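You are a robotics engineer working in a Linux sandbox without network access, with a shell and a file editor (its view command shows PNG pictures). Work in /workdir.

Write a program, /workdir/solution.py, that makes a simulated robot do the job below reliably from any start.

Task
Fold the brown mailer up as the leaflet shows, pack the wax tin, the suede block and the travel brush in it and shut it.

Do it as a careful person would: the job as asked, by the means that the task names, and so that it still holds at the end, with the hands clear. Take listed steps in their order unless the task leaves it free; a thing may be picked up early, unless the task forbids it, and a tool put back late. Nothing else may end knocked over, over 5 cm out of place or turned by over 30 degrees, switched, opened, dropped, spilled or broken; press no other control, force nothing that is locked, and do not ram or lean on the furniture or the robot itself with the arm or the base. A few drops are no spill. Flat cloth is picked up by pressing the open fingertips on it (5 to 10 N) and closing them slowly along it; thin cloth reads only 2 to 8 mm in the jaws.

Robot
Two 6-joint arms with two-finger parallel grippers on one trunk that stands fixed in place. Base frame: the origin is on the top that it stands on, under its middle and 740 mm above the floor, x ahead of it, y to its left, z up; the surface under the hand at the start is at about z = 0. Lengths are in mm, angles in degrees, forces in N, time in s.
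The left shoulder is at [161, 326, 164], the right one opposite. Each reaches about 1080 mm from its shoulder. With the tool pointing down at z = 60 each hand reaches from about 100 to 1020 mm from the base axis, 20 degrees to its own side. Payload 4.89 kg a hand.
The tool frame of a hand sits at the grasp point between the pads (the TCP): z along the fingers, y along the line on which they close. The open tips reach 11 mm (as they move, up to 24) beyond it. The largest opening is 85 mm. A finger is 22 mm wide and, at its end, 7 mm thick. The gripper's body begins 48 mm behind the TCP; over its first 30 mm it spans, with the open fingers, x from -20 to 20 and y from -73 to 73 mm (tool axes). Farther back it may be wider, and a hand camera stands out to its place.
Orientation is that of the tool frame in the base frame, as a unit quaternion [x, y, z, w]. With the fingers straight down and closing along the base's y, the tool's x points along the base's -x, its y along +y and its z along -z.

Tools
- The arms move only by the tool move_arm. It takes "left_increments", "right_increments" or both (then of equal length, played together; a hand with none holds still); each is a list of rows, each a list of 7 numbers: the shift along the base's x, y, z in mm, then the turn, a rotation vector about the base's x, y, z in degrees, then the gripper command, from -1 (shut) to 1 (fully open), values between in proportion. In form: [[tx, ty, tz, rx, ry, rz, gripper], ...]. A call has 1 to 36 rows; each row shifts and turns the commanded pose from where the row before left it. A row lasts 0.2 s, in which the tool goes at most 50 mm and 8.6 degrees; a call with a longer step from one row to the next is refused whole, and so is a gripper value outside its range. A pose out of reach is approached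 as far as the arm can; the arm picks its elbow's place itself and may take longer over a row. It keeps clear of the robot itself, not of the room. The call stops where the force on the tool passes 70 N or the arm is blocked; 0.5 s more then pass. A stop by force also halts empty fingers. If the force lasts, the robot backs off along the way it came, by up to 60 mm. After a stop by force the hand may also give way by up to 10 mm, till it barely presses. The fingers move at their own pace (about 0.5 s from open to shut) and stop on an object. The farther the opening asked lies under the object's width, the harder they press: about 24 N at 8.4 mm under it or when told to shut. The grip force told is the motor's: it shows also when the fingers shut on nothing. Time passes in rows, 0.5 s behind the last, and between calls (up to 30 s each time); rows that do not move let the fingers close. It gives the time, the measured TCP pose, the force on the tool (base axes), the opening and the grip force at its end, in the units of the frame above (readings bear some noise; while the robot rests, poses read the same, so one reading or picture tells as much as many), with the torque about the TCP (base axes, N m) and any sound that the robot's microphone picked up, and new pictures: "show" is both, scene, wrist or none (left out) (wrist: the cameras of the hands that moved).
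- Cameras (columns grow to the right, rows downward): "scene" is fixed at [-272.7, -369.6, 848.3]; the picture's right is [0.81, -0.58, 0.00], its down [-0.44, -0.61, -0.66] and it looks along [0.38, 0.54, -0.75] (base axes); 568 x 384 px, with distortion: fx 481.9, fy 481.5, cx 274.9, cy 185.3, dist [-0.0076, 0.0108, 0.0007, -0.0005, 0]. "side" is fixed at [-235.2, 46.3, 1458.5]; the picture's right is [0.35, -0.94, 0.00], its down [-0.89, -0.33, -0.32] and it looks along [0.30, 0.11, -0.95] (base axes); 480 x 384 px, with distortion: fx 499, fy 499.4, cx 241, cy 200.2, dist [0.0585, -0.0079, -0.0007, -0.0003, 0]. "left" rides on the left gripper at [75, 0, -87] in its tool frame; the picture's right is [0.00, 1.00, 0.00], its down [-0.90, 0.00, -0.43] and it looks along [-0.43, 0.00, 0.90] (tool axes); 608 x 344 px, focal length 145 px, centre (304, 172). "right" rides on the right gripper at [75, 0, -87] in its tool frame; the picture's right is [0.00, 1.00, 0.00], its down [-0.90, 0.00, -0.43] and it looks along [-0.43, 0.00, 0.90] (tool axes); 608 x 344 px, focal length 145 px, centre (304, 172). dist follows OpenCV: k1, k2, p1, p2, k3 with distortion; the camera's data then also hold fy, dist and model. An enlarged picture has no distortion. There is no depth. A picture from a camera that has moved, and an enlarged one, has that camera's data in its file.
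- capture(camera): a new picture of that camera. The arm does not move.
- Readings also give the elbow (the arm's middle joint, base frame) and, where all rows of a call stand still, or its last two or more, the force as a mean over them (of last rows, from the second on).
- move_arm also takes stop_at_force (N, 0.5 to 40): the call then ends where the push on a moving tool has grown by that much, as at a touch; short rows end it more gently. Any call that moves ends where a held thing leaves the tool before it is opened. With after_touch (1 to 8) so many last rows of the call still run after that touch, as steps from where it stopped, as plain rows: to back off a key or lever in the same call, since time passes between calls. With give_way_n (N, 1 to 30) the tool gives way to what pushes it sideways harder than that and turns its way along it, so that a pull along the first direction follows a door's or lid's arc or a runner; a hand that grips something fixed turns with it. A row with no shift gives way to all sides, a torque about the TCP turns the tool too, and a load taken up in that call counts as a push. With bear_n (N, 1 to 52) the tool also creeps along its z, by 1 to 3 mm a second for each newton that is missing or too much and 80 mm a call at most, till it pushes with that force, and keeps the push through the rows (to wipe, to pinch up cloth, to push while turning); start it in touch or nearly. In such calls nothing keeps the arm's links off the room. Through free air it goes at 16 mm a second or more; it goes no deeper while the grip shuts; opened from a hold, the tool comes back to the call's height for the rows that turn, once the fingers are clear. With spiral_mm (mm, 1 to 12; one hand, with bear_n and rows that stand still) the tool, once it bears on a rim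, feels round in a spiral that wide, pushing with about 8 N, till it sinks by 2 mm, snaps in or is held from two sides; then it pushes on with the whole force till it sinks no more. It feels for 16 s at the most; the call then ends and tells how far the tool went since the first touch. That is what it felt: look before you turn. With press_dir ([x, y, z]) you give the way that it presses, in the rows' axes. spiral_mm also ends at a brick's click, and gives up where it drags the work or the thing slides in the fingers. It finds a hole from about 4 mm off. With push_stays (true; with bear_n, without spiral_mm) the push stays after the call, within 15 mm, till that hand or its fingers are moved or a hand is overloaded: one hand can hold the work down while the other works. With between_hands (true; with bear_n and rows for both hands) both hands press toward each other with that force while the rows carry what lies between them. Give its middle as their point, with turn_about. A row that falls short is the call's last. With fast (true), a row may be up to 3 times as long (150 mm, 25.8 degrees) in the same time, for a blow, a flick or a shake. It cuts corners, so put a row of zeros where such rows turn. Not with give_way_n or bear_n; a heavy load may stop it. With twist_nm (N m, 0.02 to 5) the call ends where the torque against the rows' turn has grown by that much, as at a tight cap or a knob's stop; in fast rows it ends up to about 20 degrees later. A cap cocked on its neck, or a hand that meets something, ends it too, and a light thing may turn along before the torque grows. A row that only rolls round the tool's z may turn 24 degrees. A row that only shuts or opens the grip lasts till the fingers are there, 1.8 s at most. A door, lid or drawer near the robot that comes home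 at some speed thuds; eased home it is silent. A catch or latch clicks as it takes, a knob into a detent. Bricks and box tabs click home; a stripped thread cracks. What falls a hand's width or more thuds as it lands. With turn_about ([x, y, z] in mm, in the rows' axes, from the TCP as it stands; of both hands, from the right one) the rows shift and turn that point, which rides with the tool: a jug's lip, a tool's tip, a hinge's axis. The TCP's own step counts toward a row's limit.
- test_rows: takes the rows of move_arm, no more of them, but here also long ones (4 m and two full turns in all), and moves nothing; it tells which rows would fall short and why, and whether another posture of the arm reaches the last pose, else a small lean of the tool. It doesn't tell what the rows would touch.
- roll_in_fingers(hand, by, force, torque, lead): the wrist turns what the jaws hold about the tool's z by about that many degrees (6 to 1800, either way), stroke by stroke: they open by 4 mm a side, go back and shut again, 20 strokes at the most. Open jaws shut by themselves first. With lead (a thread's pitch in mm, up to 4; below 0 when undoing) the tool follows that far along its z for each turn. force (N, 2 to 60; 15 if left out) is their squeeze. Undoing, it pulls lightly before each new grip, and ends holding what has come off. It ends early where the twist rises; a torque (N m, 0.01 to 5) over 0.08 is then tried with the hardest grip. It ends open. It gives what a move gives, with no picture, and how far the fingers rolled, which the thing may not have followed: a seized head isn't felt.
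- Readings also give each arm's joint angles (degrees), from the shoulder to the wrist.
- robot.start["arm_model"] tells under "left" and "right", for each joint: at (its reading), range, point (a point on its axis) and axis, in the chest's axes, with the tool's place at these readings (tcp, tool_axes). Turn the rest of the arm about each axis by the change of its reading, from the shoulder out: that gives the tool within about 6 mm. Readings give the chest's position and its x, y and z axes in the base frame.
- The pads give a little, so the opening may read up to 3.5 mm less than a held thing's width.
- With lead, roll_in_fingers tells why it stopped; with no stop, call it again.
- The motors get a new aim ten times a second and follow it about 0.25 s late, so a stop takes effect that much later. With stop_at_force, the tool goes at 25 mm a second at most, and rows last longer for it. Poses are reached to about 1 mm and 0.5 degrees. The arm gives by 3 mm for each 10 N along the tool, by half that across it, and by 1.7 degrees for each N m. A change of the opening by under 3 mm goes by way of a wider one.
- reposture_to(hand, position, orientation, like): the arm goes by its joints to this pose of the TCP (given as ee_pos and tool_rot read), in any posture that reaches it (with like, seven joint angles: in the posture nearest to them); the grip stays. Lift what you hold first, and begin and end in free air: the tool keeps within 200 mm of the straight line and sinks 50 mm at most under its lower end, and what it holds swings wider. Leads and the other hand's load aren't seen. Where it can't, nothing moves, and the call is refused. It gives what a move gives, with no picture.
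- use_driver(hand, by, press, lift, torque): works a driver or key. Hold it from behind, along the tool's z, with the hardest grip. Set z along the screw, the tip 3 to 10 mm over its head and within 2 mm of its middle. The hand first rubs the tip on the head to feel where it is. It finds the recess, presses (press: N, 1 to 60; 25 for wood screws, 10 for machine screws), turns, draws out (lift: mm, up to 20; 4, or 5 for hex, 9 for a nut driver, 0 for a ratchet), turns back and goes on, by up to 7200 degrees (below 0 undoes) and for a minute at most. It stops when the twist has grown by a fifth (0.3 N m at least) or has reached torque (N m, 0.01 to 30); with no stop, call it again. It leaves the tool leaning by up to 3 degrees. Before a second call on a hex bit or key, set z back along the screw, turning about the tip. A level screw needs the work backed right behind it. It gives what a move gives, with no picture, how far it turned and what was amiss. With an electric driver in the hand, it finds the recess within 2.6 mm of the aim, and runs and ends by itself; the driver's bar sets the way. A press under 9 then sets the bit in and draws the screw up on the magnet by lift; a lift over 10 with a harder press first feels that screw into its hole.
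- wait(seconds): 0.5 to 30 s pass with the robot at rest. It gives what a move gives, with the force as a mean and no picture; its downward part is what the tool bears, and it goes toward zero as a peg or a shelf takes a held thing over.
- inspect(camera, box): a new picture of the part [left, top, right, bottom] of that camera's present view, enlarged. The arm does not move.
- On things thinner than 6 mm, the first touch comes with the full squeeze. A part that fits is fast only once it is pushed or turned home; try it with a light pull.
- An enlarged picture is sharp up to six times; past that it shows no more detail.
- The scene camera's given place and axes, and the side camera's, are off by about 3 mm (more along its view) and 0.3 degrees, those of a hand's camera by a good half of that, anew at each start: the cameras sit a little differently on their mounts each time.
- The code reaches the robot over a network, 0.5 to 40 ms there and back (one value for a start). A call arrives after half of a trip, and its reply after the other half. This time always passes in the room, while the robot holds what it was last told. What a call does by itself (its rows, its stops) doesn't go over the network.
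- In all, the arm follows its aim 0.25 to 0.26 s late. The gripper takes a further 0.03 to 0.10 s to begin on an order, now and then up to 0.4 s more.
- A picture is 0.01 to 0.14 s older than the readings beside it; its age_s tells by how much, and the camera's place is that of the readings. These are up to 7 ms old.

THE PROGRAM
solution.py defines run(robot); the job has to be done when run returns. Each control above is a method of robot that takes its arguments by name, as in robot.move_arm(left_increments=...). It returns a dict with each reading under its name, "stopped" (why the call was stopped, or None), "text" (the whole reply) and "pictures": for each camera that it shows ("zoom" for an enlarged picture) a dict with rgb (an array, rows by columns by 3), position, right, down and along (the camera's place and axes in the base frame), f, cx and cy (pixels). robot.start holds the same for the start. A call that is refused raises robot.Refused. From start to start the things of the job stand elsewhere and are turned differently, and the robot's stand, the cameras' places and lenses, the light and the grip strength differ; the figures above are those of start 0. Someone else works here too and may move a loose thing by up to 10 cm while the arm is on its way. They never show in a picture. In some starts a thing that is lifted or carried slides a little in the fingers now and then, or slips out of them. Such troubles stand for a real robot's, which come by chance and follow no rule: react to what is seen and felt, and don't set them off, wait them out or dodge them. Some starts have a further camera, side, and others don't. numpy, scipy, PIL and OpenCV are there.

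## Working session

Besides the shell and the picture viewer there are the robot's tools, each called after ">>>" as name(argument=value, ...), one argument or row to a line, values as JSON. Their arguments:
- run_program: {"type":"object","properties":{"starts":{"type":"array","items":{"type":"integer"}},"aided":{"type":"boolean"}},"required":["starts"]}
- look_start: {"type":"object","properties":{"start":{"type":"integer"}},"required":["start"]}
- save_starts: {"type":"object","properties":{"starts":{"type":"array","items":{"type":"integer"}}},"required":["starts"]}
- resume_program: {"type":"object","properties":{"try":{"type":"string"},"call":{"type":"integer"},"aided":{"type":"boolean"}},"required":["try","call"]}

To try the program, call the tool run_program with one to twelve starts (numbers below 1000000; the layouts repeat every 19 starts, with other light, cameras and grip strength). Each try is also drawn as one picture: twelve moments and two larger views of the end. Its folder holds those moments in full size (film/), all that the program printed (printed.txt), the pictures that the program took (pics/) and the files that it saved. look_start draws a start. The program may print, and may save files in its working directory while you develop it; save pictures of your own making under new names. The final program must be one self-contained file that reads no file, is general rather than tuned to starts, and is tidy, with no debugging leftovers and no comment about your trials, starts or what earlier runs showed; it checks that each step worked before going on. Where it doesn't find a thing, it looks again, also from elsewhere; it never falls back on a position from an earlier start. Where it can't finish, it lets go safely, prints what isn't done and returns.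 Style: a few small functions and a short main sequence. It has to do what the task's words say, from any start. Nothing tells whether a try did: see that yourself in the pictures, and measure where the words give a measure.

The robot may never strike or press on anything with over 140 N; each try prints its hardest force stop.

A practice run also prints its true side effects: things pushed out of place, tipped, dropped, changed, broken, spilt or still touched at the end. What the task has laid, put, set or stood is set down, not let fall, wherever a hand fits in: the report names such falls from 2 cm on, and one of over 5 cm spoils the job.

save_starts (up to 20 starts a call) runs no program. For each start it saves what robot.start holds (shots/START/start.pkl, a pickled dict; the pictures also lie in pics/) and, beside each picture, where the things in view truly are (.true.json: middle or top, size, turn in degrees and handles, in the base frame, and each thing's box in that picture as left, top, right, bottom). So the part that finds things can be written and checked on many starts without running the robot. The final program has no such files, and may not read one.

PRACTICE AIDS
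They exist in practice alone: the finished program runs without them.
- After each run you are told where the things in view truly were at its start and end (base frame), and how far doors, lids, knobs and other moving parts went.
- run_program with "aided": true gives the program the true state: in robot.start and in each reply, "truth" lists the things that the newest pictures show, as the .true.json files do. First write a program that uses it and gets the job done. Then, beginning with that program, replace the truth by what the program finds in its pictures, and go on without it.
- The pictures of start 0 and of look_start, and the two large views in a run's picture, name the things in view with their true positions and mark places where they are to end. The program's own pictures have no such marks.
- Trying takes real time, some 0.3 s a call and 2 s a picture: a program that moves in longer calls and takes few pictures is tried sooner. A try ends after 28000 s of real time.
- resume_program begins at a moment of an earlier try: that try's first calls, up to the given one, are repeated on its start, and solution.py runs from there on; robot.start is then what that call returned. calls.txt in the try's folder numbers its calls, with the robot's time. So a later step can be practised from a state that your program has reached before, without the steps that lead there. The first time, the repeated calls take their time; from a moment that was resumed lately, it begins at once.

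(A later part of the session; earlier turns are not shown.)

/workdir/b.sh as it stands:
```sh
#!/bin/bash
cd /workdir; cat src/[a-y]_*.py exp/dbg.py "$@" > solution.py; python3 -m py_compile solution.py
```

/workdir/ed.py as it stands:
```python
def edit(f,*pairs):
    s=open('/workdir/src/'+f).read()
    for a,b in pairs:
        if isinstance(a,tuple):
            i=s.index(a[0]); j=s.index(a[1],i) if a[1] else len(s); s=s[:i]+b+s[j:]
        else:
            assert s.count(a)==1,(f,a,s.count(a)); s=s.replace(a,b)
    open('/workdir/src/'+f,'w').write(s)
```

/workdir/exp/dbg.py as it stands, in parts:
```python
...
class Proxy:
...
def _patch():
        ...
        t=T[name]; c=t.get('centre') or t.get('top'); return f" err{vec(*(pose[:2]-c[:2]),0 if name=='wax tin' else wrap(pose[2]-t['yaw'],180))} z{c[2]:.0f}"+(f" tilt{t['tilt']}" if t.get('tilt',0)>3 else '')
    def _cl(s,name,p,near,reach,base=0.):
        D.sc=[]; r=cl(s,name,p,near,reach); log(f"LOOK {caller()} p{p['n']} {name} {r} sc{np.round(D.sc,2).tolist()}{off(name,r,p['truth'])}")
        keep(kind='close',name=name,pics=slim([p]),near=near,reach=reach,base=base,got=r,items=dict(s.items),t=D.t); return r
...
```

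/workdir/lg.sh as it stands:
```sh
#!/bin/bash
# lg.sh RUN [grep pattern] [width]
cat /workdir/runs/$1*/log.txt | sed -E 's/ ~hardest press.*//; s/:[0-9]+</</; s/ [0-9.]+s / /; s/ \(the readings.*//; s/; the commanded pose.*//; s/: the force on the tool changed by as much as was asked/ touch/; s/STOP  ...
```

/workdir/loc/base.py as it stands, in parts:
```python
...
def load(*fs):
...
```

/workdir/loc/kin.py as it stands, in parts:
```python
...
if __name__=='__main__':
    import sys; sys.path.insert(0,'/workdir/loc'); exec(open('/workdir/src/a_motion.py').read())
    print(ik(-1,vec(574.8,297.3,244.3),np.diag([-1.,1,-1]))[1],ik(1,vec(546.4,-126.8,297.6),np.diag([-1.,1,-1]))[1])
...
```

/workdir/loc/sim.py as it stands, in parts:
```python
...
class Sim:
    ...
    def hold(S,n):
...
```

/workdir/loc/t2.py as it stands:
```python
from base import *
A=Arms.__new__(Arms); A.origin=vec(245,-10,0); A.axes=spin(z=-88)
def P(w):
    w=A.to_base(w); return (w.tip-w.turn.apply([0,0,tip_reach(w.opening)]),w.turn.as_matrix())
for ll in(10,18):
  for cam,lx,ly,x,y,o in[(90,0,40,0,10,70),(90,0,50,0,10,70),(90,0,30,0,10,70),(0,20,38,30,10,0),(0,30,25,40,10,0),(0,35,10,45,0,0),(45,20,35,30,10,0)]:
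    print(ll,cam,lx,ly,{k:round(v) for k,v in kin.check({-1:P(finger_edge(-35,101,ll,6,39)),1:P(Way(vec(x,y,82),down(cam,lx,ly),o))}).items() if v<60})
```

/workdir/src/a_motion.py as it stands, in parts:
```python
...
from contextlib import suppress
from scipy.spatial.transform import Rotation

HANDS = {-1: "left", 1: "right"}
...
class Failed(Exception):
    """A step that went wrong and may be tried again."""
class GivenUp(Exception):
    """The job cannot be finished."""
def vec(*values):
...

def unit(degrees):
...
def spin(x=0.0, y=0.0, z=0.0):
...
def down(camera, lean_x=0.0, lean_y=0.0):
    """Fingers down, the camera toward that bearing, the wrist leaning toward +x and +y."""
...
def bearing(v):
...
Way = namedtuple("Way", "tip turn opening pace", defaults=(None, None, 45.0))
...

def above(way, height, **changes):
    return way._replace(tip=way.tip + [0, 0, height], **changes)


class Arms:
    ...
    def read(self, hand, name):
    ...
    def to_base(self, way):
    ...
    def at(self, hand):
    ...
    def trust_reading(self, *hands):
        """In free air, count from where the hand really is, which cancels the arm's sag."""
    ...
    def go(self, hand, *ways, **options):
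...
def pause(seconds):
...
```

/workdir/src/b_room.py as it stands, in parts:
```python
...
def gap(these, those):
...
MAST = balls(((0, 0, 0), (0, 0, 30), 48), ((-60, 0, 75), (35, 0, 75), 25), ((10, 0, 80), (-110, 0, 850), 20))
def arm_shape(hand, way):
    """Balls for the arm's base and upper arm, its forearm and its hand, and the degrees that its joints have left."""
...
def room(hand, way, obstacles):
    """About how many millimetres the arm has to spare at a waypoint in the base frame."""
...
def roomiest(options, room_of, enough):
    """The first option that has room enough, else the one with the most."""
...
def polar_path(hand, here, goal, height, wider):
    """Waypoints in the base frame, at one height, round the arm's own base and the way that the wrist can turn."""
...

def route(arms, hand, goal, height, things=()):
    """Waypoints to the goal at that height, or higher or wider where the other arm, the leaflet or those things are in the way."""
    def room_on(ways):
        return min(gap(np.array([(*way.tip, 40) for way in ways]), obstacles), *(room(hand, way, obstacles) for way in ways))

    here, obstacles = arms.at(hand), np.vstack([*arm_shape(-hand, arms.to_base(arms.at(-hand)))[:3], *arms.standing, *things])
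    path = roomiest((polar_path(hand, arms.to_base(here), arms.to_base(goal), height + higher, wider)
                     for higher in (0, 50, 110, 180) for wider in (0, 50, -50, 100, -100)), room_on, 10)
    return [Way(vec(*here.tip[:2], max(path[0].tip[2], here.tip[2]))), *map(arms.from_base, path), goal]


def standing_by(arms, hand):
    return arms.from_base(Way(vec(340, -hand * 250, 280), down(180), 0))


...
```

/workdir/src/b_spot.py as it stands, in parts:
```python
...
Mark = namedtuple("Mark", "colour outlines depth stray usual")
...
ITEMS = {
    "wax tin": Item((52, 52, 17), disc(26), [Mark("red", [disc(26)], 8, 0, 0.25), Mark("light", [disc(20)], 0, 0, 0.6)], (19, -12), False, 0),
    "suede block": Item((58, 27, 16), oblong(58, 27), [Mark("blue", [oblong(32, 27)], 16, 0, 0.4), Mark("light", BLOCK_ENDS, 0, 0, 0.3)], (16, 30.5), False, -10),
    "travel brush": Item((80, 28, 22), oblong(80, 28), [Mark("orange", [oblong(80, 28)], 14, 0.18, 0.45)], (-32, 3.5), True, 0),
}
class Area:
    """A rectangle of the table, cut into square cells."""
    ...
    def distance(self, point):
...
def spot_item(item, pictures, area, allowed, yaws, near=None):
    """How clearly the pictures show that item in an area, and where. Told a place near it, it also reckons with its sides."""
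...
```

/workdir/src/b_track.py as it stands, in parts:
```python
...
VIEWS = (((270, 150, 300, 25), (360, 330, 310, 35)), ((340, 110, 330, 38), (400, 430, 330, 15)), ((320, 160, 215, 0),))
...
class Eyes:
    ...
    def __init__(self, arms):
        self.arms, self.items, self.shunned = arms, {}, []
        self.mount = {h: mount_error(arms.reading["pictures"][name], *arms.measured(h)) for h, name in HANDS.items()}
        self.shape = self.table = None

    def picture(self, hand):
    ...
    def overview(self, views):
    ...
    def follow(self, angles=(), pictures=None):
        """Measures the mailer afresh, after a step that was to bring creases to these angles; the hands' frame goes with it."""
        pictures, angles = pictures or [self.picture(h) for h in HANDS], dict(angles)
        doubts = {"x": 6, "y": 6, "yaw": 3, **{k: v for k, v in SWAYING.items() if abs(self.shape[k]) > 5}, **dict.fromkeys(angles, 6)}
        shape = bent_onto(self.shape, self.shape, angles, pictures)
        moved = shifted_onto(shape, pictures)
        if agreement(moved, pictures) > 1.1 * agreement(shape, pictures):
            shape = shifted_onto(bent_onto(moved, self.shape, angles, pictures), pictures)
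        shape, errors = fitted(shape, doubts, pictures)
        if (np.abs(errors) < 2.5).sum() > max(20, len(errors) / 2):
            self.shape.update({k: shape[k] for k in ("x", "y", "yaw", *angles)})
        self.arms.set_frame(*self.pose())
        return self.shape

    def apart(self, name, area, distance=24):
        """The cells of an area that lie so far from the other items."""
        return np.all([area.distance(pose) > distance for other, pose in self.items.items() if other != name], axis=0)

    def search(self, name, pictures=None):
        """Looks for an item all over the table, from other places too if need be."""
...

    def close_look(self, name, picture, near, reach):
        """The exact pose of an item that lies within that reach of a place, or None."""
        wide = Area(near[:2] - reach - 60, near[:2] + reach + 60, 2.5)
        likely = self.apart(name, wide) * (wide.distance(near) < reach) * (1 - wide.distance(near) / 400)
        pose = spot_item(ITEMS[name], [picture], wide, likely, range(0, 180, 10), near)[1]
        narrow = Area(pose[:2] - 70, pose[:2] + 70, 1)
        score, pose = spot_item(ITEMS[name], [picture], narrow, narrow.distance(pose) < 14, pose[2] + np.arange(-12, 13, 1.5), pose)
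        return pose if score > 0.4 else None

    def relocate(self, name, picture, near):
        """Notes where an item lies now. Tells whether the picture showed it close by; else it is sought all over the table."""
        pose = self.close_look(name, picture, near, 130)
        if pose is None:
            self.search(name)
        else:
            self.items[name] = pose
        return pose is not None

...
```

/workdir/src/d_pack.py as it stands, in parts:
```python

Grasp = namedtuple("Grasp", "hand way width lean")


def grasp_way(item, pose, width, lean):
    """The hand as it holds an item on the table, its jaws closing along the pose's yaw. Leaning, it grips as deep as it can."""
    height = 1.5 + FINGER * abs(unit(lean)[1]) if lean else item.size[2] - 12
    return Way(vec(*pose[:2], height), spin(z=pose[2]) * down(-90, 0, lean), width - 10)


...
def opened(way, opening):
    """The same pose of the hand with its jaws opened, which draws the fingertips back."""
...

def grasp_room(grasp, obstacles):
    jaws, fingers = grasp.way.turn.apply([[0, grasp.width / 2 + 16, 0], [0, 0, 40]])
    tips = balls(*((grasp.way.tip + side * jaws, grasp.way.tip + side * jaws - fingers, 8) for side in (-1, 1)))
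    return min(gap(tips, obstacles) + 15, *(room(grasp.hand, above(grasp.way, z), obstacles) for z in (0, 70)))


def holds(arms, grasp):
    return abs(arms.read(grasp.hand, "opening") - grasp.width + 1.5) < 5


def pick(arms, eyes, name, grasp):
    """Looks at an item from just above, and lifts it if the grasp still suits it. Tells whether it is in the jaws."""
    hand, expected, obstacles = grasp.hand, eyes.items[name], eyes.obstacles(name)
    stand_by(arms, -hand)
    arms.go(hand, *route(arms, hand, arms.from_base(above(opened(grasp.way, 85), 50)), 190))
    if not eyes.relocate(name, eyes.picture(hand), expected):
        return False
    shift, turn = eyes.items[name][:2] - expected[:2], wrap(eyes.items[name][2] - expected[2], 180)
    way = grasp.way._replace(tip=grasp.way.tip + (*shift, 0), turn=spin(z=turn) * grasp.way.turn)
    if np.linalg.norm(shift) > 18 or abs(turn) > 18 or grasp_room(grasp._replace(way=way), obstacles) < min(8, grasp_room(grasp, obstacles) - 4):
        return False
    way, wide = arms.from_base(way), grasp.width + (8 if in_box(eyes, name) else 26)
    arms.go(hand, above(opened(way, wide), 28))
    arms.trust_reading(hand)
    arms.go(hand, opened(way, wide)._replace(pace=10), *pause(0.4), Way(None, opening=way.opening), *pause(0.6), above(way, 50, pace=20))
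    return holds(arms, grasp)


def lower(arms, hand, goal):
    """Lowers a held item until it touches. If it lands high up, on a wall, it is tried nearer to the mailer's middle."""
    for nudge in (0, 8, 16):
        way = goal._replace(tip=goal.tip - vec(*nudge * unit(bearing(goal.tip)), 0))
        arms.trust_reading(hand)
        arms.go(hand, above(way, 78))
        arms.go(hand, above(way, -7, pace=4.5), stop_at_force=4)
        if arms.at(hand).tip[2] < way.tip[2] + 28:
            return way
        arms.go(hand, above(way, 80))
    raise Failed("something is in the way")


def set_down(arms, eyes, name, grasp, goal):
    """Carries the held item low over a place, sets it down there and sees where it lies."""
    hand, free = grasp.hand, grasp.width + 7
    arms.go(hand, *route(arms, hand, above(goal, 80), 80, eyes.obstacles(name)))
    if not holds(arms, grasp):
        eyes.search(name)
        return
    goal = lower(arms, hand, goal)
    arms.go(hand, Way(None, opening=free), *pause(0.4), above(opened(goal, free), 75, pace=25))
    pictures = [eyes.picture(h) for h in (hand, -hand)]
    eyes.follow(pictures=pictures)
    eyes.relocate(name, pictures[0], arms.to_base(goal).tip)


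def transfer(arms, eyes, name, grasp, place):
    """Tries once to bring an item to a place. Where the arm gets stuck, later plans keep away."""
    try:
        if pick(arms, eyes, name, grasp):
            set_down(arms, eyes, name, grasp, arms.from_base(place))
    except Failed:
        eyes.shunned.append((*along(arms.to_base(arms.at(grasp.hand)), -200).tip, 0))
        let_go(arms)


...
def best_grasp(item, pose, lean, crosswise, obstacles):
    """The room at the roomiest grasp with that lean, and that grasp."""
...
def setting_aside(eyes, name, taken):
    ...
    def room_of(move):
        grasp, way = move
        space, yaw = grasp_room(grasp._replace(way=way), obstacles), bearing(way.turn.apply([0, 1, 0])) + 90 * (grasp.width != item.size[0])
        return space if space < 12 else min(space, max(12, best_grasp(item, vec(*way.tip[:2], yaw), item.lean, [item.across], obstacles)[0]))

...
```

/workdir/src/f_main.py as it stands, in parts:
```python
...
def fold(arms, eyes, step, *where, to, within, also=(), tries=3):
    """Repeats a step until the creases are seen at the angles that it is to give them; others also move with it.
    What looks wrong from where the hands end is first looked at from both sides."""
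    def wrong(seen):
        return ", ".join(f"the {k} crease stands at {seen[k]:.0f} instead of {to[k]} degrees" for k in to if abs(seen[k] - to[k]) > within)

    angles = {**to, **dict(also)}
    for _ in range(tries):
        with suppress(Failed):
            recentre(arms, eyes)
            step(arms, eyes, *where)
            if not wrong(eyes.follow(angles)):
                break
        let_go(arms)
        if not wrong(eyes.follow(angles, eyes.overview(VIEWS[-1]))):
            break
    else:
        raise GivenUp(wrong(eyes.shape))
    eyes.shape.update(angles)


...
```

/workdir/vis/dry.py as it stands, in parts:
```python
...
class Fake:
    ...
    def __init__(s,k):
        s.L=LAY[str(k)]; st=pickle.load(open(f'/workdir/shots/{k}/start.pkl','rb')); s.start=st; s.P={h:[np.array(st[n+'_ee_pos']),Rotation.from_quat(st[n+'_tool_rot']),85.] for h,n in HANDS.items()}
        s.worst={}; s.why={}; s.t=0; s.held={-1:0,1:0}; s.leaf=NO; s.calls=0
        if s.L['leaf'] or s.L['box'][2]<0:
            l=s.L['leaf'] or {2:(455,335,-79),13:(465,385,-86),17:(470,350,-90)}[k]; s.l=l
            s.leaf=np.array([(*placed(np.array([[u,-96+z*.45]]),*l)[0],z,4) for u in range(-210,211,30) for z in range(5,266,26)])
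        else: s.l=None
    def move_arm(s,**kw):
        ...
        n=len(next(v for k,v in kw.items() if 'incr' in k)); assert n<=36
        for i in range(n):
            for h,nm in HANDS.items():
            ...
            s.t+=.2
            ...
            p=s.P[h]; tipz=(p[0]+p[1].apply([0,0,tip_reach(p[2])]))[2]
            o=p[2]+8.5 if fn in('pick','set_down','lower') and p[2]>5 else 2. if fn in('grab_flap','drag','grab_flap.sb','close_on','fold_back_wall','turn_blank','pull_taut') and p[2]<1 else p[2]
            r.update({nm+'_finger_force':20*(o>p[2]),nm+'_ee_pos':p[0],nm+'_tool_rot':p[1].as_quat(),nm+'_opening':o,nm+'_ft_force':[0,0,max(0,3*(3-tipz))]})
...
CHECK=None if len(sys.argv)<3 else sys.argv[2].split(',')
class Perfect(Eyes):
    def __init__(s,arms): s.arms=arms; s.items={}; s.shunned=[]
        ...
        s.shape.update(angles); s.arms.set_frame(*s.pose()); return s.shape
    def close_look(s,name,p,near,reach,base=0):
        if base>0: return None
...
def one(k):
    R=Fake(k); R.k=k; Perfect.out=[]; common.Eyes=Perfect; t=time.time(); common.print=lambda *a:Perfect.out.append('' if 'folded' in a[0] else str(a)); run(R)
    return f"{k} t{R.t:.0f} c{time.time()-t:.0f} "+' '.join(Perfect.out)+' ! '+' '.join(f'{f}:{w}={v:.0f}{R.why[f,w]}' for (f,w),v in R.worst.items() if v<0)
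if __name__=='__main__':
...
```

```bash
cd /workdir && python3 vis/pk.py '03[78]*'; cd vis; python3 t2.py | head -60
```

```text
037_start104 
037_start111 
037_start113  | box[7 -1] ti[19 -11] | box[3 -1] ti[23 -11] bl[17 29] | box[-6 0] ti[27 -12] br[-26 6] | box[0 0] 
037_start115  | box[5 -1] ti[17 -18] | box[0 0] bl[15 31] | box[-3 -1] ti[27 -19] br[-29 3] | box[0 0] 
037_start118  | box[2 -1] ti[20 -10] | box[1 0] bl[15 34] | box[-3 0] ti[27 -11] br[-29 5] | box[0 0] 
037_start120  | box[0 -1] ti[17 -12] | box[2 -1] bl[14 31] | box[-8 -1] ti[21 -11] br[-32 3] | box[0 0] 
037_start124  | box[1 -1] ti[17 -11] | box[2 0] bl[14 33] | box[-3 -1] ti[25 -10] br[-31 1] | box[0 0] 
037_start127  | box[2 -1] ti[17 -9] | box[4 0] bl[18 32] | box[0 0] ti[25 -10] br[-29 4] | box[0 0] 
038_start104  | box[0 -1] ti[17 -14] | box[2 0] bl[17 30] | box[-3 -1] ti[29 -14] br[-30 1] | box[0 0] 
038_start111  | box[2 0] ti[19 -6] | box[0 0] bl[17 33] | box[-4 0] ti[26 -7] br[-31 2] | box[0 0] 
038_start114  | box[2 0] ti[18 -14] | box[4 -1] bl[15 32] | box[-2 -1] ti[22 -15] br[-29 3] | box[0 0] 
038_start117 
038_start121 
038_start125  | box[5 -1] ti[17 -12] | box[5 -1] ti[15 -12] bl[14 30] | box[0 0] ti[19 -12] br[-30 3] | box[0 0] 
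038_start126  | box[2 0] ti[17 -13] | box[4 -1] bl[15 31] | box[-4 -1] ti[27 -14] br[-31 3] | box[0 0] 
038_start129  | box[0 0] ti[17 -11] | box[0 0] bl[19 29] | box[-2 0] ti[32 -13] bl[32 29] br[-30 6] | box[0 0] 
038_start131 
132 p9 brush tilt0 N0.73 G1.03[2 0 0]
132 p22 brush tilt90 N0.30 G0.79[1 0 4]
132 p31 brush tilt90 N0.28 G0.77[0 0 4]
132 p40 brush tilt90 N0.33 G0.78[1 -1 4]
132 p49 brush tilt90 N0.32 G0.78[1 -1 4]
132 p58 brush tilt90 N0.28 G0.77[0 0 4]
117 p10 block tilt0 N1.06 G1.00[-2 -2 0]
117 p18 block tilt0 N1.47 G1.00[-2 0 1]
117 p22 brush tilt0 N0.73 G0.25[22 -19 -90]
117 p29 brush tilt0 N0.80 G1.07[-1 1 0]
117 p208 x tin tilt0 N1.05 G1.08[-2 -4 54] E0.57[-9 34 -75] yaw51
117 p221 x tin tilt97 N0.53 G0.26[24 -20 54] E1.00[-3 9 0] yaw306
117 p224 x tin tilt97 N0.48 G0.14[-16 2 54] E0.95[0 -2 0] yaw306
117 p227 x tin tilt97 N0.46 G0.00[-195 -142 54] E1.05[-2 5 -10] yaw296
117 p229 x tin tilt97 N0.56 G0.29[21 -16 54] E1.06[-2 7 0] yaw306
117 p234 x tin tilt97 N0.49 G0.12[-16 4 54] E0.95[0 -1 0] yaw306
111 p9 x tin tilt0 N0.75 G0.96[0 -1 -75] E0.46[-36 7 -46] yaw29
111 p16 x tin tilt0 N0.96 G1.04[-1 0 -30] E0.59[20 -30 -16] yaw194
111 p20 block tilt0 N1.24 G0.72[-2 -3 0]
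111 p27 block tilt0 N1.20 G0.80[0 0 0]
111 p34 block tilt0 N0.98 G0.82[0 0 -1]
111 p38 brush tilt0 N0.90 G1.02[2 0 -2]
111 p45 brush tilt0 N1.06 G0.94[2 0 -2]
111 p306 x tin tilt0 N0.93 G1.05[0 0 -30] E0.55[27 -34 61] yaw271
111 p314 x tin tilt0 N0.91 G1.07[1 -2 45] E0.58[30 33 10] yaw326
111 p318 x tin tilt0 N0.88 G1.04[1 0 45] E0.54[-5 -26 19] yaw154
111 p325 x tin tilt0 N0.62 G0.00[-163 -155 -38] E0.16[-44 -4 -68] yaw330
111 p330 block tilt0 N1.14 G0.97[-2 1 2]
111 p334 block tilt0 N1.24 G0.00[-99 -168 -61]
111 p336 block tilt0 N1.18 G0.99[-2 1 0]
111 p344 block tilt42 N1.50 G0.08[-75 -80 87]
111 p349 brush tilt0 N0.90 G1.05[1 -1 0]
111 p357 brush tilt0 N0.98 G0.99[0 -1 -2]
111 p360 brush tilt0 N0.98 G0.95[-1 -1 2]
111 p367 brush tilt0 N0.79 G0.00[-154 -154 -5]
126 p9 block tilt0 N1.08 G0.42[1 4 -1]
126 p17 block tilt0 N1.10 G0.97[0 -2 0]
126 p21 brush tilt0 N0.92 G0.46[-14 -11 -52]
126 p28 brush tilt0 N1.08 G1.00[0 2 0]
126 p194 x tin tilt0 N0.96 G1.05[-2 -1 76] E0.58[-6 38 -72] yaw32
126 p202 x tin tilt0 N0.84 G1.02[-2 4 31] E0.56[26 -21 86] yaw236
126 p205 x tin tilt0 N1.00 G1.02[1 2 31] E0.54[-13 -21 -4] yaw146
126 p212 x tin tilt0 N0.75 G0.00[-155 -156 88] E0.27[-28 17 -74] yaw198
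126 p216 block tilt0 N1.04 G1.00[0 -2 0]
126 p223 block tilt0 N0.92 G0.00[-156 -156 75]
126 p227 brush tilt0 N1.08 G0.99[-1 0 0]
126 p234 brush tilt0 N0.51 G0.00[-156 -154 -16]
129 p9 x tin tilt0 N1.07 G1.10[0 -2 31] E0.60[8 -38 86] yaw236
129 p16 x tin tilt0 N1.08 G1.11[0 -2 31] E0.60[9 -32 89] yaw238
129 p19 brush tilt0 N0.44 G1.03[0 -1 -1]
129 p26 brush tilt0 N0.76 G1.00[2 -3 1]
129 p273 x tin tilt0 N1.11 G1.11[0 -2 31] E0.59[24 -30 -73] yaw256
129 p286 x tin tilt0 N1.07 G1.10[0 -1 36] E0.60[8 -38 -88] yaw236
129 p290 x tin tilt0 N1.06 G0.00[-98 -206 36] E0.62[41 -42 -54] yaw270
129 p292 x tin tilt0 N1.19 G1.10[0 -2 36] E0.60[36 -15 -40] yaw284
129 p300 x tin tilt0 N1.10 G1.08[1 -1 -39] E0.61[26 26 -74] yaw326
129 p303 x tin tilt0 N1.10 G1.06[0 0 -39] E0.55[-17 17 37] yaw76
129 p310 x tin tilt0 N0.86 G0.00[-157 -156 81] E0.21[-41 -13 62] yaw340
129 p315 block tilt0 N1.35 G0.94[-2 -2 0]
129 p324 block tilt0 N1.33 G0.92[-2 -2 0]
```

```bash
cd /workdir && cat > /tmp/e1.py <<'EOF'
from ed import edit
edit('a_motion.py',("from scipy.spatial.transform import Rotation\n","from scipy.ndimage import maximum_filter1d\nfrom scipy.spatial.transform import Rotation\n"),
("def above(way, height, **changes):","def level_with(way, z):\n    return way._replace(tip=vec(*way.tip[:2], z))\n\n\ndef above(way, height, **changes):"))
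edit('b_room.py',(("def route(","def standing_by"),'''# Balls round the fingertips, for the fingers and what they may hold.
LOAD = np.array([(0, 0, 30, 40), *((*30 * unit(a), 0, 10) for a in range(0, 360, 60))])


def route(arms, hand, goal, height, things=(), skim=None):
    """Waypoints to the goal at that height, or higher or wider where the other arm, the leaflet or those things are in the way.
    Told a lower height to skim at, they keep as near to it as there is room, and end over the goal."""
    def room_on(ways):
        return min(min(gap(LOAD + (*way.tip, 0), obstacles), room(hand, way, obstacles)) for way in ways)

    here, obstacles = arms.at(hand), np.vstack([*arm_shape(-hand, arms.to_base(arms.at(-hand)))[:3], *arms.standing, *things])
    path = roomiest((polar_path(hand, arms.to_base(here), arms.to_base(goal), height + higher, wider)
                     for higher in (0, 50, 110, 180) for wider in (0, 50, -50, 100, -100)), room_on, 10)
    if skim:
        lows = [next((z for z in np.arange(skim, way.tip[2], 10) if room_on([level_with(way, z)]) >= 10), way.tip[2]) for way in path]
        path = [level_with(way, z)._replace(pace=35) for way, z in zip(path, maximum_filter1d(lows, 3))]
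    return [level_with(here, max(path[0].tip[2], here.tip[2])), *map(arms.from_base, path), *[goal] * (not skim)]


'''))
edit('b_spot.py',("(19, -12), False, 0)","(19, -13), False, 0)"))
edit('b_track.py',(("    def close_look(","    def relocate"),'''    def close_look(self, name, picture, near):
        """The exact pose of an item that lies near a place, or None. One that has tumbled is known by its outline alone."""
        item, wide = ITEMS[name], Area(near[:2] - 190, near[:2] + 190, 2.5)
        tumbled = item._replace(marks=[Mark("thing", [item.outline], item.size[2], 0.25, 0.9)])
        for looks, reach in ((item, 130), (tumbled, 25)):
            likely = self.apart(name, wide) * (wide.distance(near) < reach) * (1 - wide.distance(near) / 400)
            pose = spot_item(looks, [picture], wide, likely, range(0, 180, 10), near)[1]
            narrow = Area(pose[:2] - 70, pose[:2] + 70, 1)
            score, pose = spot_item(looks, [picture], narrow, narrow.distance(pose) < 14, pose[2] + np.arange(-12, 13, 1.5), pose)
            if score > 0.4:
                return pose

'''),("self.close_look(name, picture, near, 130)","self.close_look(name, picture, near)"))
edit('d_pack.py',
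("    return Way(vec(*pose[:2], height), spin(z=pose[2]) * down(-90, 0, lean), width - 10)","    return opened(Way(vec(*pose[:2], height), spin(z=pose[2]) * down(-90, 0, lean), width - 10), 0)"),
("    return abs(arms.read(grasp.hand, \"opening\") - grasp.width + 1.5) < 5","    return 11 < arms.read(grasp.hand, \"opening\") < grasp.width + 3.5"),
("Way(None, opening=way.opening), *pause(0.6), above(way, 50, pace=20))","Way(None, opening=0), *pause(0.6), above(way, SKIM, pace=8))"),
("Grasp = namedtuple(\"Grasp\", \"hand way width lean\")","Grasp = namedtuple(\"Grasp\", \"hand way width lean\")\nSKIM = 16"),
(("def lower(","def transfer"),'''def lower(arms, hand, goal):
    """Lowers a held item until it touches. If it lands high up, on a wall, it is tried nearer to the mailer's middle."""
    hover = arms.at(hand).tip[2]
    for nudge in (0, 8, 16):
        way = goal._replace(tip=goal.tip - vec(*nudge * unit(bearing(goal.tip)), 0))
        arms.trust_reading(hand)
        arms.go(hand, level_with(way, hover - 2))
        arms.go(hand, above(way, -7, pace=4.5), stop_at_force=4)
        if arms.at(hand).tip[2] < way.tip[2] + 28 or arms.read(hand, "opening") < 11:
            return way
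        arms.go(hand, level_with(way, hover))
    raise Failed("something is in the way")


def set_down(arms, eyes, name, grasp, goal):
    """Carries the held item low over a place, sets it down there and sees where it lies."""
    hand, item = grasp.hand, ITEMS[name]
    arms.go(hand, *route(arms, hand, goal, 90, eyes.obstacles(name), goal.tip[2] + SKIM))
    goal = lower(arms, hand, goal) if holds(arms, grasp) else goal
    if not holds(arms, grasp):
        return eyes.search(name)
    free, place = arms.read(hand, "opening") + 8.5, arms.to_base(goal)
    arms.go(hand, Way(None, opening=free), *pause(0.4), above(opened(goal, free), 75, pace=25))
    pictures = [eyes.picture(h) for h in (hand, -hand)]
    eyes.follow(pictures=pictures)
    seen = eyes.close_look(name, pictures[0], place.tip)
    eyes.items[name] = held_pose(item, grasp, place) if seen is None else seen


'''),
("def grasp_room(",'''def held_pose(item, grasp, way):
    """Where an item lies when the hand that holds it stands at that waypoint."""
    return vec(*way.tip[:2], bearing(way.turn.apply([0, 1, 0])) + 90 * (grasp.width != item.size[0]))


def grasp_room('''),
("""        space, yaw = grasp_room(grasp._replace(way=way), obstacles), bearing(way.turn.apply([0, 1, 0])) + 90 * (grasp.width != item.size[0])
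        return space if space < 12 else min(space, max(12, best_grasp(item, vec(*way.tip[:2], yaw), item.lean, [item.across], obstacles)[0]))""",
"""        space = grasp_room(grasp._replace(way=way), obstacles)
        return space if space < 12 else min(space, max(12, best_grasp(item, held_pose(item, grasp, way), item.lean, [item.across], obstacles)[0]))"""))
EOF
python3 /tmp/e1.py
python3 - <<'EOF'
import re
s=open('/workdir/exp/dbg.py').read()
s=s.replace("def _cl(s,name,p,near,reach,base=0.):","def _cl(s,name,p,near,reach=130,base=0.):").replace("r=cl(s,name,p,near,reach)","r=cl(s,name,p,near)")
open('/workdir/exp/dbg.py','w').write(s)
s=open('/workdir/vis/dry.py').read()
s=s.replace("o=p[2]+8.5 if fn in('pick','set_down','lower') and p[2]>5 else","o=26. if fn in('pick','set_down','lower') and p[2]<1 else").replace("def close_look(s,name,p,near,reach,base=0):","def close_look(s,name,p,near,reach=0,base=0):")
s=s.replace("            s.t+=.2\n","            s.t+=.2\n            if fn=='set_down' and max(s.P[h][2] for h,nm in HANDS.items() if nm+'_increments' in kw)<1: h=1 if 'right_increments' in kw else -1; s.zs.append(s.P[h][0][2]-24)\n").replace("s.calls=0\n","s.calls=0; s.zs=[]\n")
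s=s.replace("""f"{k} t{R.t:.0f} c""","""f"{k} z{np.histogram(R.zs,[0,35,60,100,140,400])[0]} t{R.t:.0f} c""")
open('/workdir/vis/dry.py','w').write(s)
EOF
grep -h "SEE fold<" runs/03[6-8]*/log.txt | awk '{split($8,a,"/"); if (a[2]>0 && a[1]/a[2]<0.62) print}' | cut -c1-150
cd vis && time python3 dry.py all
```

```text
0 z[65  1 18 17  0] t527 c12 tin0/23>340,-280 block-20/57>360,260 brush0/90>440,-240 tin0/48 block-10/29 brush0/80  ! 
1 z[53  8 30  9  0] t529 c14 block-42/30>341,281 brush-20/35>340,-300 tin50/37>259,-199 tin0/35 block-10/27 brush0/45  ! 
2 z[64  4 17 37  9] t530 c15 brush0/31>340,-300 tin-32/29>380,-199 tin0/24 block-32/42>301,221 block-10/42 brush0/45  ! 
3 z[94  3 18  8  0] t537 c14 block20/56>341,261 brush0/60>340,-300 tin-32/37>279,-199 tin0/31 block-10/43 brush0/45  ! 
4 z[105   2  18  16   0] t547 c13 tin0/75>340,-280 block-20/29>280,360 brush-20/20>440,-240 tin0/48 block-10/15 brush0/80  ! 
5 z[55  2 17 19  0] t526 c12 tin0/47>340,-280 block-20/28>380,300 brush0/90>440,-240 tin0/48 block-10/28 brush0/80  ! 
6 z[75  3 19 13  0] t535 c15 tin0/62>340,-280 tin0/48 block50/31>302,242 block-10/41 brush-32/39>300,-240 brush0/31  ! 
7 z[97  6 19 16 45] t558 c23 tin-20/54>340,-279 block-42/30>361,519 brush-20/23>440,-240 tin0/49 block-10/35 brush0/80  ! fold_wing:lleaf=-7
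8 z[96  9 13 20  0] t522 c20 tin-32/32>420,-239 block0/81>320,260 tin0/71 block-10/23 brush0/48  ! 
9 z[88 17 24  8  0] t543 c13 tin-20/67>340,-279 brush-32/45>440,-240 tin0/49 block50/17>282,222 block-10/19 brush0/80  ! fold_wing:lleaf=-1
10 z[90  4 23  9  0] t543 c13 tin-20/47>340,-279 tin0/49 block50/29>280,260 block-10/21 brush20/32>300,-240 brush0/31  ! 
11 z[199   3  31   0   0] t636 c20 brush-20/28>260,340 tin-32/22>259,179 tin0/48 block-20/26>259,-219 block-10/25 brush-20/48>260,200 brush0/32  ! 
12 z[60 13 33  4 62] t547 c22 block-20/25>281,619 brush0/43>340,-300 tin-32/38>279,-199 tin0/31 block-10/28 brush0/45  ! grab_flap:lleaf=-0
13 z[98  7 14 17  0] t543 c12 tin0/51>360,-320 block-20/47>300,281 brush32/30>460,-260 tin0/51 block-10/25 brush0/90  ! 
14 z[86 13 28 10  0] t609 c15 block-20/27>260,-640 tin-32/25>259,179 tin0/48 block-10/43 brush50/39>260,200 brush0/32  ! 
15 z[126   5  25   4   7] t611 c18 tin0/81>260,640 brush-20/32>260,340 tin0/35 block20/32>240,-200 block-10/27 brush-20/48>260,200 brush0/32  ! 
16 z[190  24  30   4   6] t697 c20 tin-20/39>220,320 block50/29>222,-638 brush50/34>220,440 tin-20/33>219,180 tin0/28 block-10/37 brush-32/26>220,180 brush0/28  ! fold_back_wall:lmast=-1 crease_tuck:lmast=-3
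17 z[77  3 37  0  0] t513 c11 tin-42/31>279,-199 tin0/31 block-10/13 brush0/25  ! sweep_ear:lleaf=-4
18 z[95  3 27  0  0] t538 c13 brush0/90>340,-300 tin-32/41>279,-199 tin0/31 block-42/29>260,240 block-10/13 brush0/45  ! 
real	2m32.910s
user	4m35.845s
sys	0m6.395s
```

```bash
cd /workdir && python3 - <<'EOF'
from ed import edit
edit('b_room.py',("""        lows = [next((z for z in np.arange(skim, way.tip[2], 10) if room_on([level_with(way, z)]) >= 10), way.tip[2]) for way in path]
        path = [level_with(way, z)._replace(pace=35) for way, z in zip(path, maximum_filter1d(lows, 3))]""",
"""        lows = [roomiest((level_with(way, z) for z in np.arange(skim, way.tip[2], 8)), lambda low: room_on([low]), min(10, room_on([way]) - 2)).tip[2] for way in path]
        path = [level_with(way, z)._replace(pace=35) for way, z in zip(path, maximum_filter1d(lows, 3))]"""))
EOF
cd vis && sed -i 's/return f"{k} z{np.histogram(R.zs,\[0,35,60,100,140,400\])\[0\]}/return f"{k} z{np.histogram(R.zs,[0,35,60,90,100,140,400])[0]}/' dry.py && python3 dry.py 7,12,2,15,16,0; grep -h "SEE fold<" ../runs/03[6-8]*/log.txt | head -3;  grep  "SEE fold<" ../runs/03[6-8]*/log.txt | python3 -c "
import sys,re
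for l in sys.stdin:
    m=re.search(r' (\d+)/(\d+) ',l)
    if int(m[1])<0.6*int(m[2]) or int(m[1])<30: print(l[8:150].strip())
"
```

```text
7 z[100   4  13   6  14  45] t557 c19 tin-20/54>340,-279 block-42/30>361,519 brush-20/23>440,-240 tin0/49 block-10/35 brush0/80  ! fold_wing:lleaf=-7
12 z[61 12 32  1  4 62] t547 c20 block-20/25>281,619 brush0/43>340,-300 tin-32/38>279,-199 tin0/31 block-10/28 brush0/45  ! grab_flap:lleaf=-0
2 z[62  7  7 10 43  0] t529 c13 brush0/31>340,-300 tin-32/29>380,-199 tin0/24 block-32/42>301,221 block-10/42 brush0/45  ! 
15 z[126   5  24   1  11   0] t610 c18 tin0/81>260,640 brush-20/32>260,340 tin0/35 block20/32>240,-200 block-10/27 brush-20/48>260,200 brush0/32  ! 
16 z[191  23  30   0   4   7] t697 c20 tin-20/39>220,320 block50/29>222,-638 brush50/34>220,440 tin-20/33>219,180 tin0/28 block-10/37 brush-32/26>220,180 brush0/28  ! fold_back_wall:lmast=-1 crease_tuck:lmast=-3
0 z[65  2 11  6 16  0] t527 c12 tin0/23>340,-280 block-20/57>360,260 brush0/90>440,-240 tin0/48 block-10/29 brush0/80  ! 
```

```bash
cd /workdir && ./lg.sh 038_start121 'SEE fold<' 170 | tail -6; ./lg.sh 037_start104 'SEE fold<' 170 | tail -8; cd vis; cat > t3.py <<'EOF'
import sys; sys.argv=['x',sys.argv[1],'none']
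from dry import *
ro=common.route
def route2(arms,hand,goal,height,things=(),skim=None):
    w=ro(arms,hand,goal,height,things,skim)
    if skim:
        obs=np.vstack([*arm_shape(-hand, arms.to_base(arms.at(-hand)))[:3], *arms.standing, *things])
        def why(way):
            near,middle,far,j=arm_shape(hand,way); whole=np.vstack([near,middle,far])
            v=dict(j=2*j,s=gap(near,far)-45,m=gap(whole,MAST),n=gap(np.vstack([near,middle]),obs),f=gap(far,obs),L=gap(LOAD+(*way.tip,0),obs),t=(far[:,2]-far[:,3]).min()+10); k=min(v,key=v.get); return f'{k}{v[k]:.0f}'
        sys.stdout.write(f"{hand} {arms.to_base(w[0]).tip.round()}>{arms.to_base(w[-1]).tip.round()} "+' '.join(f"{x.tip[2]:.0f}"+(why(level_with(arms.to_base(x),x.tip[2]-10)) if x.tip[2]>50 else '') for x in w)+'\n')
    return w
common.route=route2
for k in sys.argv[1].split(','): one(int(k))
EOF
python3 t3.py 7,12,2 | cut -c1-330
```

```text
264 SEE fold<fold_tray p128 [241 -17 -89] 174/179 err[ 0.7  0.2 -0.1] Rfe=90(93) Rbe=90(89)
299 SEE fold<fold_tray p144 [247 -17 -94] 193/199 err[ 0.5  0.4 -0. ] Lfe=90(96) Lbe=90(90)
319 SEE fold<fold_tray p149 [248 -17 -94] 215/238 err[0.3 0.2 0. ] front=87(88) back=79(81) lid=-31(-35)
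365 SEE fold<fold_tray p180 [247 -16 -94] 69/212 err[21.5 72.2  0.1] Rw=0(49) Rr=0(22) Ri=23(70)
394 SEE fold<fold_tray p196 [247 -16 -94] 72/172 err[26.1 83.2  1.5] Rw=0(49) Rr=0(22) Ri=23(70)
423 SEE fold<fold_tray p212 [247 -16 -94] 67/172 err[36.1 86.7  5.3] front=89(76) Rw=0 Rr=0(22) Ri=23(70)
287 SEE fold<fold_tray p138 [255 -53 -91] 230/252 err[-0.  -0.5 -0.1] front=89(88) back=84(83) lid=-37(-36) Lfe=90(66)
334 SEE fold<fold_tray p172 [258 -52 -90] 237/241 err[ 0.2 -0.2  0.3] Lfe=90(66) Rw=89 Rr=85(87) Ri=94(92)
379 SEE fold<fold_tray p207 [256 -54 -88] 256/260 err[-1.4 -0.6 -0.3] Lw=1 Lr=-3 Li=74(68)
389 SEE fold<fold_tray p213 [256 -57 -88] 475/508 err[ 1.7 -0.3 -0.2] Lw=1 Lr=-11 Li=79(68)
412 SEE fold<fold_tray p230 [259 -54 -89] 191/224 err[-1.8 -0.7  0.3] back=82(91) Lw=7 Lr=83 Li=92(70)
422 SEE fold<fold_tray p236 [258 -58 -89] 468/501 err[ 1.9 -0.9  0.1] back=82(91) Lw=1 Lr=-3 Li=73(70)
446 SEE fold<fold_tray p254 [259 -55 -89] 201/233 err[-2.1 -0.7  0.3] back=82(91) Lw=7 Lr=83 Li=92(72)
456 SEE fold<fold_tray p260 [258 -59 -89] 487/520 err[ 1.9 -0.9 -0.1] back=82(91) Lw=1 Lr=-8 Li=80(72)
1 [ 158. -216.   20.]>[ 340. -279.   20.] 20 20 20 20 20 20 20 20 20 20 20 20 20 20 20 20 20 20 20 20 20 20 20 20 20 20 20 20 20 20 20 20 20 20
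-1 [ 83. 281.  23.]>[361. 519.  23.] 23 23 23 23 23 23 23 23 23 23 23 23 23 23 23 23 263L18 263L9 263L5 263L-3 263L-10 263L-10 263L-12 263L-8 263L-8 263L-12 263L-9 263L-9 263L-12 263L-5 263L-5 263L-10 263L-10 263L-9 263L4 263L13 71L22 23
1 [   4. -167.   21.]>[ 440. -240.   21.] 21 21 21 21 21 21 21 21 21 21 21 21 21 21
1 [ 340. -279.   21.]>[227. -35.  85.] 21 21 21 21 21 21 21 21 21 21 21 21 85L15 85L5 85L-1 85L-0 85L-1 85L-1 85L7 85L1
-1 [362. 518.  18.]>[271. -32.  90.] 18 18 18 18 26 34 34 34 266L19 266L8 266L2 266L-7 266L3 266L-2 266L-4 266L-3 266L9 266L39 146L3 146L15 122L30 90L6
1 [ 440. -240.   28.]>[243.  16.  84.] 28 28 28 28 28 28 28 124L6 124L6 124L11 124L8 124L11 116L15 108L9 100L6 100L15 92L9 84L7 84L13
-1 [199. 246.  19.]>[281. 619.  19.] 19 19 19 19 27 35 43 51s11 67f14 259L15 267L9 267L3 267L3 267L2 267L-5 267L-4 267L-1 267L-1 267L5 267L12 267L6 267L-4 267L-7 267L-5 267L-7 267L-3 267L-2 267L4 267L12 259L19 19 19 19 19
1 [ 187. -145.   26.]>[ 340. -300.   26.] 26 26 26 26 26 26 26 26 26 26 26 26 26
1 [  63. -213.   22.]>[ 279. -199.   22.] 22 22 22 22 22 22 22 22 22 22 22 22 22 70L17 78L11 86L9 86L5 86L2 86L2 86L3 86L4 86L4 86L6 86L8 86L11 78L12 54L12 46 46 46 46 22 22 22 22
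1 [ 279. -199.   21.]>[227. -35.  85.] 21 21 21 21 21 21 85L20 85L8 85L-1 85L-1 85L1 85L3 85L1
-1 [281. 619.  18.]>[271. -32.  90.] 18 18 266L17 266L5 266L-6 266L-4 266L-7 266L-5 266L0 266L-3 266L-4 266L-5 266L-5 266L8 266L6 266L-3 266L7 266L23 186f20 178L36 210L28 210L5 210L8 210L29 90L6
1 [ 340. -300.   28.]>[243.  16.  84.] 28 28 28 28 28 28 28 28 28 28 28 28 28 84L23 84L6 84L-2 84L-2 84L-2 84L4 84L8 84L13
1 [ 308. -275.   26.]>[ 340. -300.   26.] 26 26 26 26 26 26 26 26 26 26 26 26 26 26 26 26 26 26 26 26
1 [  40. -264.   22.]>[ 380. -199.   22.] 22 22 22 22 22 22 22 22 22 22 22 22 22 22 22 22 22 22 22 22 22 22 22 22 102L19 118L16 126L13 134L11 134L6 134L1 134L-3 134L4 134L-2 22 22 22
1 [ 380. -199.   37.]>[209. -44.  85.] 37 37 37 133L-2 133L1 133L-0 133L-4 133L1 133L1 133L3 133L9 133L15 117L12 109L11 101L9 93L6 93L7 93L8 93L7 93L10 85L6 85L1
-1 [199. 253.  21.]>[301. 221.  21.] 21 21 21 21 21 21
-1 [301. 221. 138.]>[253. -41.  90.] 138L38 138L41 138L5 138L-1 138L3 138L27 90L6
1 [ 340. -300.   28.]>[225.   7.  84.] 28 28 28 28 28 28 28 28 28 124L7 132L10 132L7 132L7 132L14 116L6 116L6 116L20 92L8 92L7 92L11 84L13
```

```bash
cd /workdir/vis && cat > t4.py <<'EOF'
import sys; sys.argv=['x',sys.argv[1],'none']
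from dry import *
ro=common.route
def route2(arms,hand,goal,height,things=(),skim=None):
    w=ro(arms,hand,goal,height,things,skim)
    if skim and max(x.tip[2] for x in w)>100:
        obs=np.vstack([*arm_shape(-hand, arms.to_base(arms.at(-hand)))[:3], *arms.standing, *things])
        def why(way):
            near,middle,far,j=arm_shape(hand,way); whole=np.vstack([near,middle,far])
            v=dict(j=2*j,s=gap(near,far)-45,m=gap(whole,MAST),n=gap(np.vstack([near,middle]),obs),f=gap(far,obs),L=gap(LOAD+(*way.tip,0),obs),t=(far[:,2]-far[:,3]).min()+10); k=min(v,key=v.get); return round(v[k]),k
        sys.stdout.write(f"{hand} {arms.to_base(w[0]).tip.round()}>{arms.to_base(w[-1]).tip.round()} "+str([min(why(x) for x in polar_path(hand,arms.to_base(arms.at(hand)),arms.to_base(goal),height,wd)) for wd in (0,50,-25,-50,100,-100,-150)])+'\n')
    return w
common.route=route2
for k in sys.argv[1].split(','): one(int(k))
EOF
python3 t4.py 7,12,2,0,4 | cut -c1-330; python3 -c "
import json
L=json.load(open('/workdir/loc/layouts.json'))
for k,v in L.items(): print(k,v['leaf'])"
```

```text
-1 [ 83. 281.  23.]>[361. 519.  23.] [(-68, 's'), (-1, 'L'), (-110, 's'), (-115, 's'), (-42, 'L'), (-116, 's'), (-120, 's')]
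-1 [362. 518.  18.]>[271. -32.  90.] [(-44, 'f'), (-44, 'L'), (-45, 'f'), (-42, 'L'), (-36, 'L'), (-25, 'L'), (-18, 's')]
1 [ 440. -240.   28.]>[243.  16.  84.] [(-32, 'L'), (-32, 'L'), (-38, 'L'), (-36, 'L'), (-33, 'L'), (-7, 'L'), (15, 'L')]
-1 [199. 246.  19.]>[281. 619.  19.] [(-28, 'L'), (-44, 'L'), (-40, 's'), (-74, 's'), (-45, 'f'), (-112, 's'), (-117, 's')]
-1 [281. 619.  18.]>[271. -32.  90.] [(-41, 'L'), (-46, 'f'), (-43, 'L'), (-46, 'f'), (-47, 'f'), (-45, 'f'), (-30, 'L')]
1 [  40. -264.   22.]>[ 380. -199.   22.] [(-19, 'L'), (-34, 'L'), (-11, 'L'), (-15, 's'), (-39, 'L'), (-69, 's'), (-111, 's')]
1 [ 380. -199.   37.]>[209. -44.  85.] [(-37, 'L'), (-33, 'L'), (-34, 'L'), (-20, 'L'), (-31, 'L'), (3, 'L'), (12, 'L')]
-1 [301. 221. 138.]>[253. -41.  90.] [(-16, 'L'), (-40, 'L'), (-8, 'L'), (-1, 'L'), (-30, 'L'), (5, 'L'), (13, 'L')]
1 [ 340. -300.   28.]>[225.   7.  84.] [(-34, 'L'), (-32, 'L'), (-22, 'L'), (-7, 'L'), (-32, 'L'), (8, 'L'), (-7, 's')]
-1 [360. 260.  18.]>[271. -32.  98.] [(-36, 'L'), (-33, 'L'), (-18, 'L'), (-9, 'L'), (-32, 'L'), (-1, 'L'), (7, 'L')]
1 [ 440. -240.   28.]>[243.  16.  84.] [(-32, 'L'), (-32, 'L'), (-38, 'L'), (-36, 'L'), (-33, 'L'), (-7, 'L'), (15, 'L')]
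-1 [280. 360.  18.]>[271. -32.  98.] [(-21, 'L'), (-35, 'L'), (-15, 'L'), (-6, 'L'), (-26, 'f'), (-2, 'L'), (-22, 's')]
1 [ 440. -240.   28.]>[243.  16.  84.] [(-32, 'L'), (-32, 'L'), (-38, 'L'), (-36, 'L'), (-33, 'L'), (-7, 'L'), (15, 'L')]
0 [517, 552, -87]
1 [493, 354, -77]
2 None
3 [514, 441, -81]
4 [487, 505, -84]
5 [477, 597, -73]
6 [452, 511, -88]
7 [500, 378, -103]
8 [521, 217, -77]
9 [487, 422, -104]
10 [475, 472, -90]
11 None
12 [445, 458, -94]
13 None
14 None
15 None
16 None
17 None
18 [459, 447, -94]
```

```bash
cd /workdir && python3 - <<'EOF'
from ed import edit
edit('b_room.py',("for wider in (0, 50, -50, 100, -100))","for wider in (0, 50, -50, 100, -100, -150))"))
edit('b_track.py',("""        if (np.abs(errors) < 2.5).sum() > max(20, len(errors) / 2):
""","""        self.recognised = (np.abs(errors) < 2.5).sum() > max(20, len(errors) / 2)
        if self.recognised:
"""),("        self.shape = self.table = None\n","        self.shape = self.table = self.recognised = None\n"))
edit('f_main.py',("""        if not wrong(eyes.follow(angles, eyes.overview(VIEWS[-1]))):
            break
""","""        if not wrong(eyes.look_over(angles)):
            break
"""))
edit('b_track.py',("    def apart(",'''    def look_over(self, angles):
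        """Measures the mailer from both sides, and from farther off if it does not look as it should."""
        for views in VIEWS[::-1]:
            self.follow(angles, self.overview(views))
            if self.recognised:
                return self.shape
        raise GivenUp("the mailer no longer has a shape that can be worked on")

    def apart('''))
EOF
sed -i 's/^class Perfect(Eyes):/class Perfect(Eyes):\n    recognised=True/' vis/dry.py; ./b.sh; cd vis; python3 dry.py 0,2,9,16,18,11 | cut -c1-250
```

```text
0 z[70  2 17  2  9  0] t526 c13 tin0/23>340,-280 block-20/57>360,260 brush0/90>440,-240 tin0/48 block-10/29 brush0/80  ! 
2 z[73 12 23  4 18  0] t529 c18 brush0/31>340,-300 tin-32/29>380,-199 tin0/24 block-32/42>301,221 block-10/42 brush0/45  ! 
9 z[93 18 25  0  0  0] t543 c15 tin-20/67>340,-279 brush-32/45>440,-240 tin0/49 block50/17>282,222 block-10/19 brush0/80  ! fold_wing:lleaf=-1
16 z[191  23  30   0   4   7] t697 c25 tin-20/39>220,320 block50/29>222,-638 brush50/34>220,440 tin-20/33>219,180 tin0/28 block-10/37 brush-32/26>220,180 brush0/28  ! fold_back_wall:lmast=-1 crease_tuck:lmast=-3
18 z[95  3 26  0  0  0] t538 c16 brush0/90>340,-300 tin-32/41>279,-199 tin0/31 block-42/29>260,240 block-10/13 brush0/45  ! 
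11 z[199   3  30   0   0   0] t635 c18 brush-20/28>260,340 tin-32/22>259,179 tin0/48 block-20/26>259,-219 block-10/25 brush-20/48>260,200 brush0/32  ! 
```

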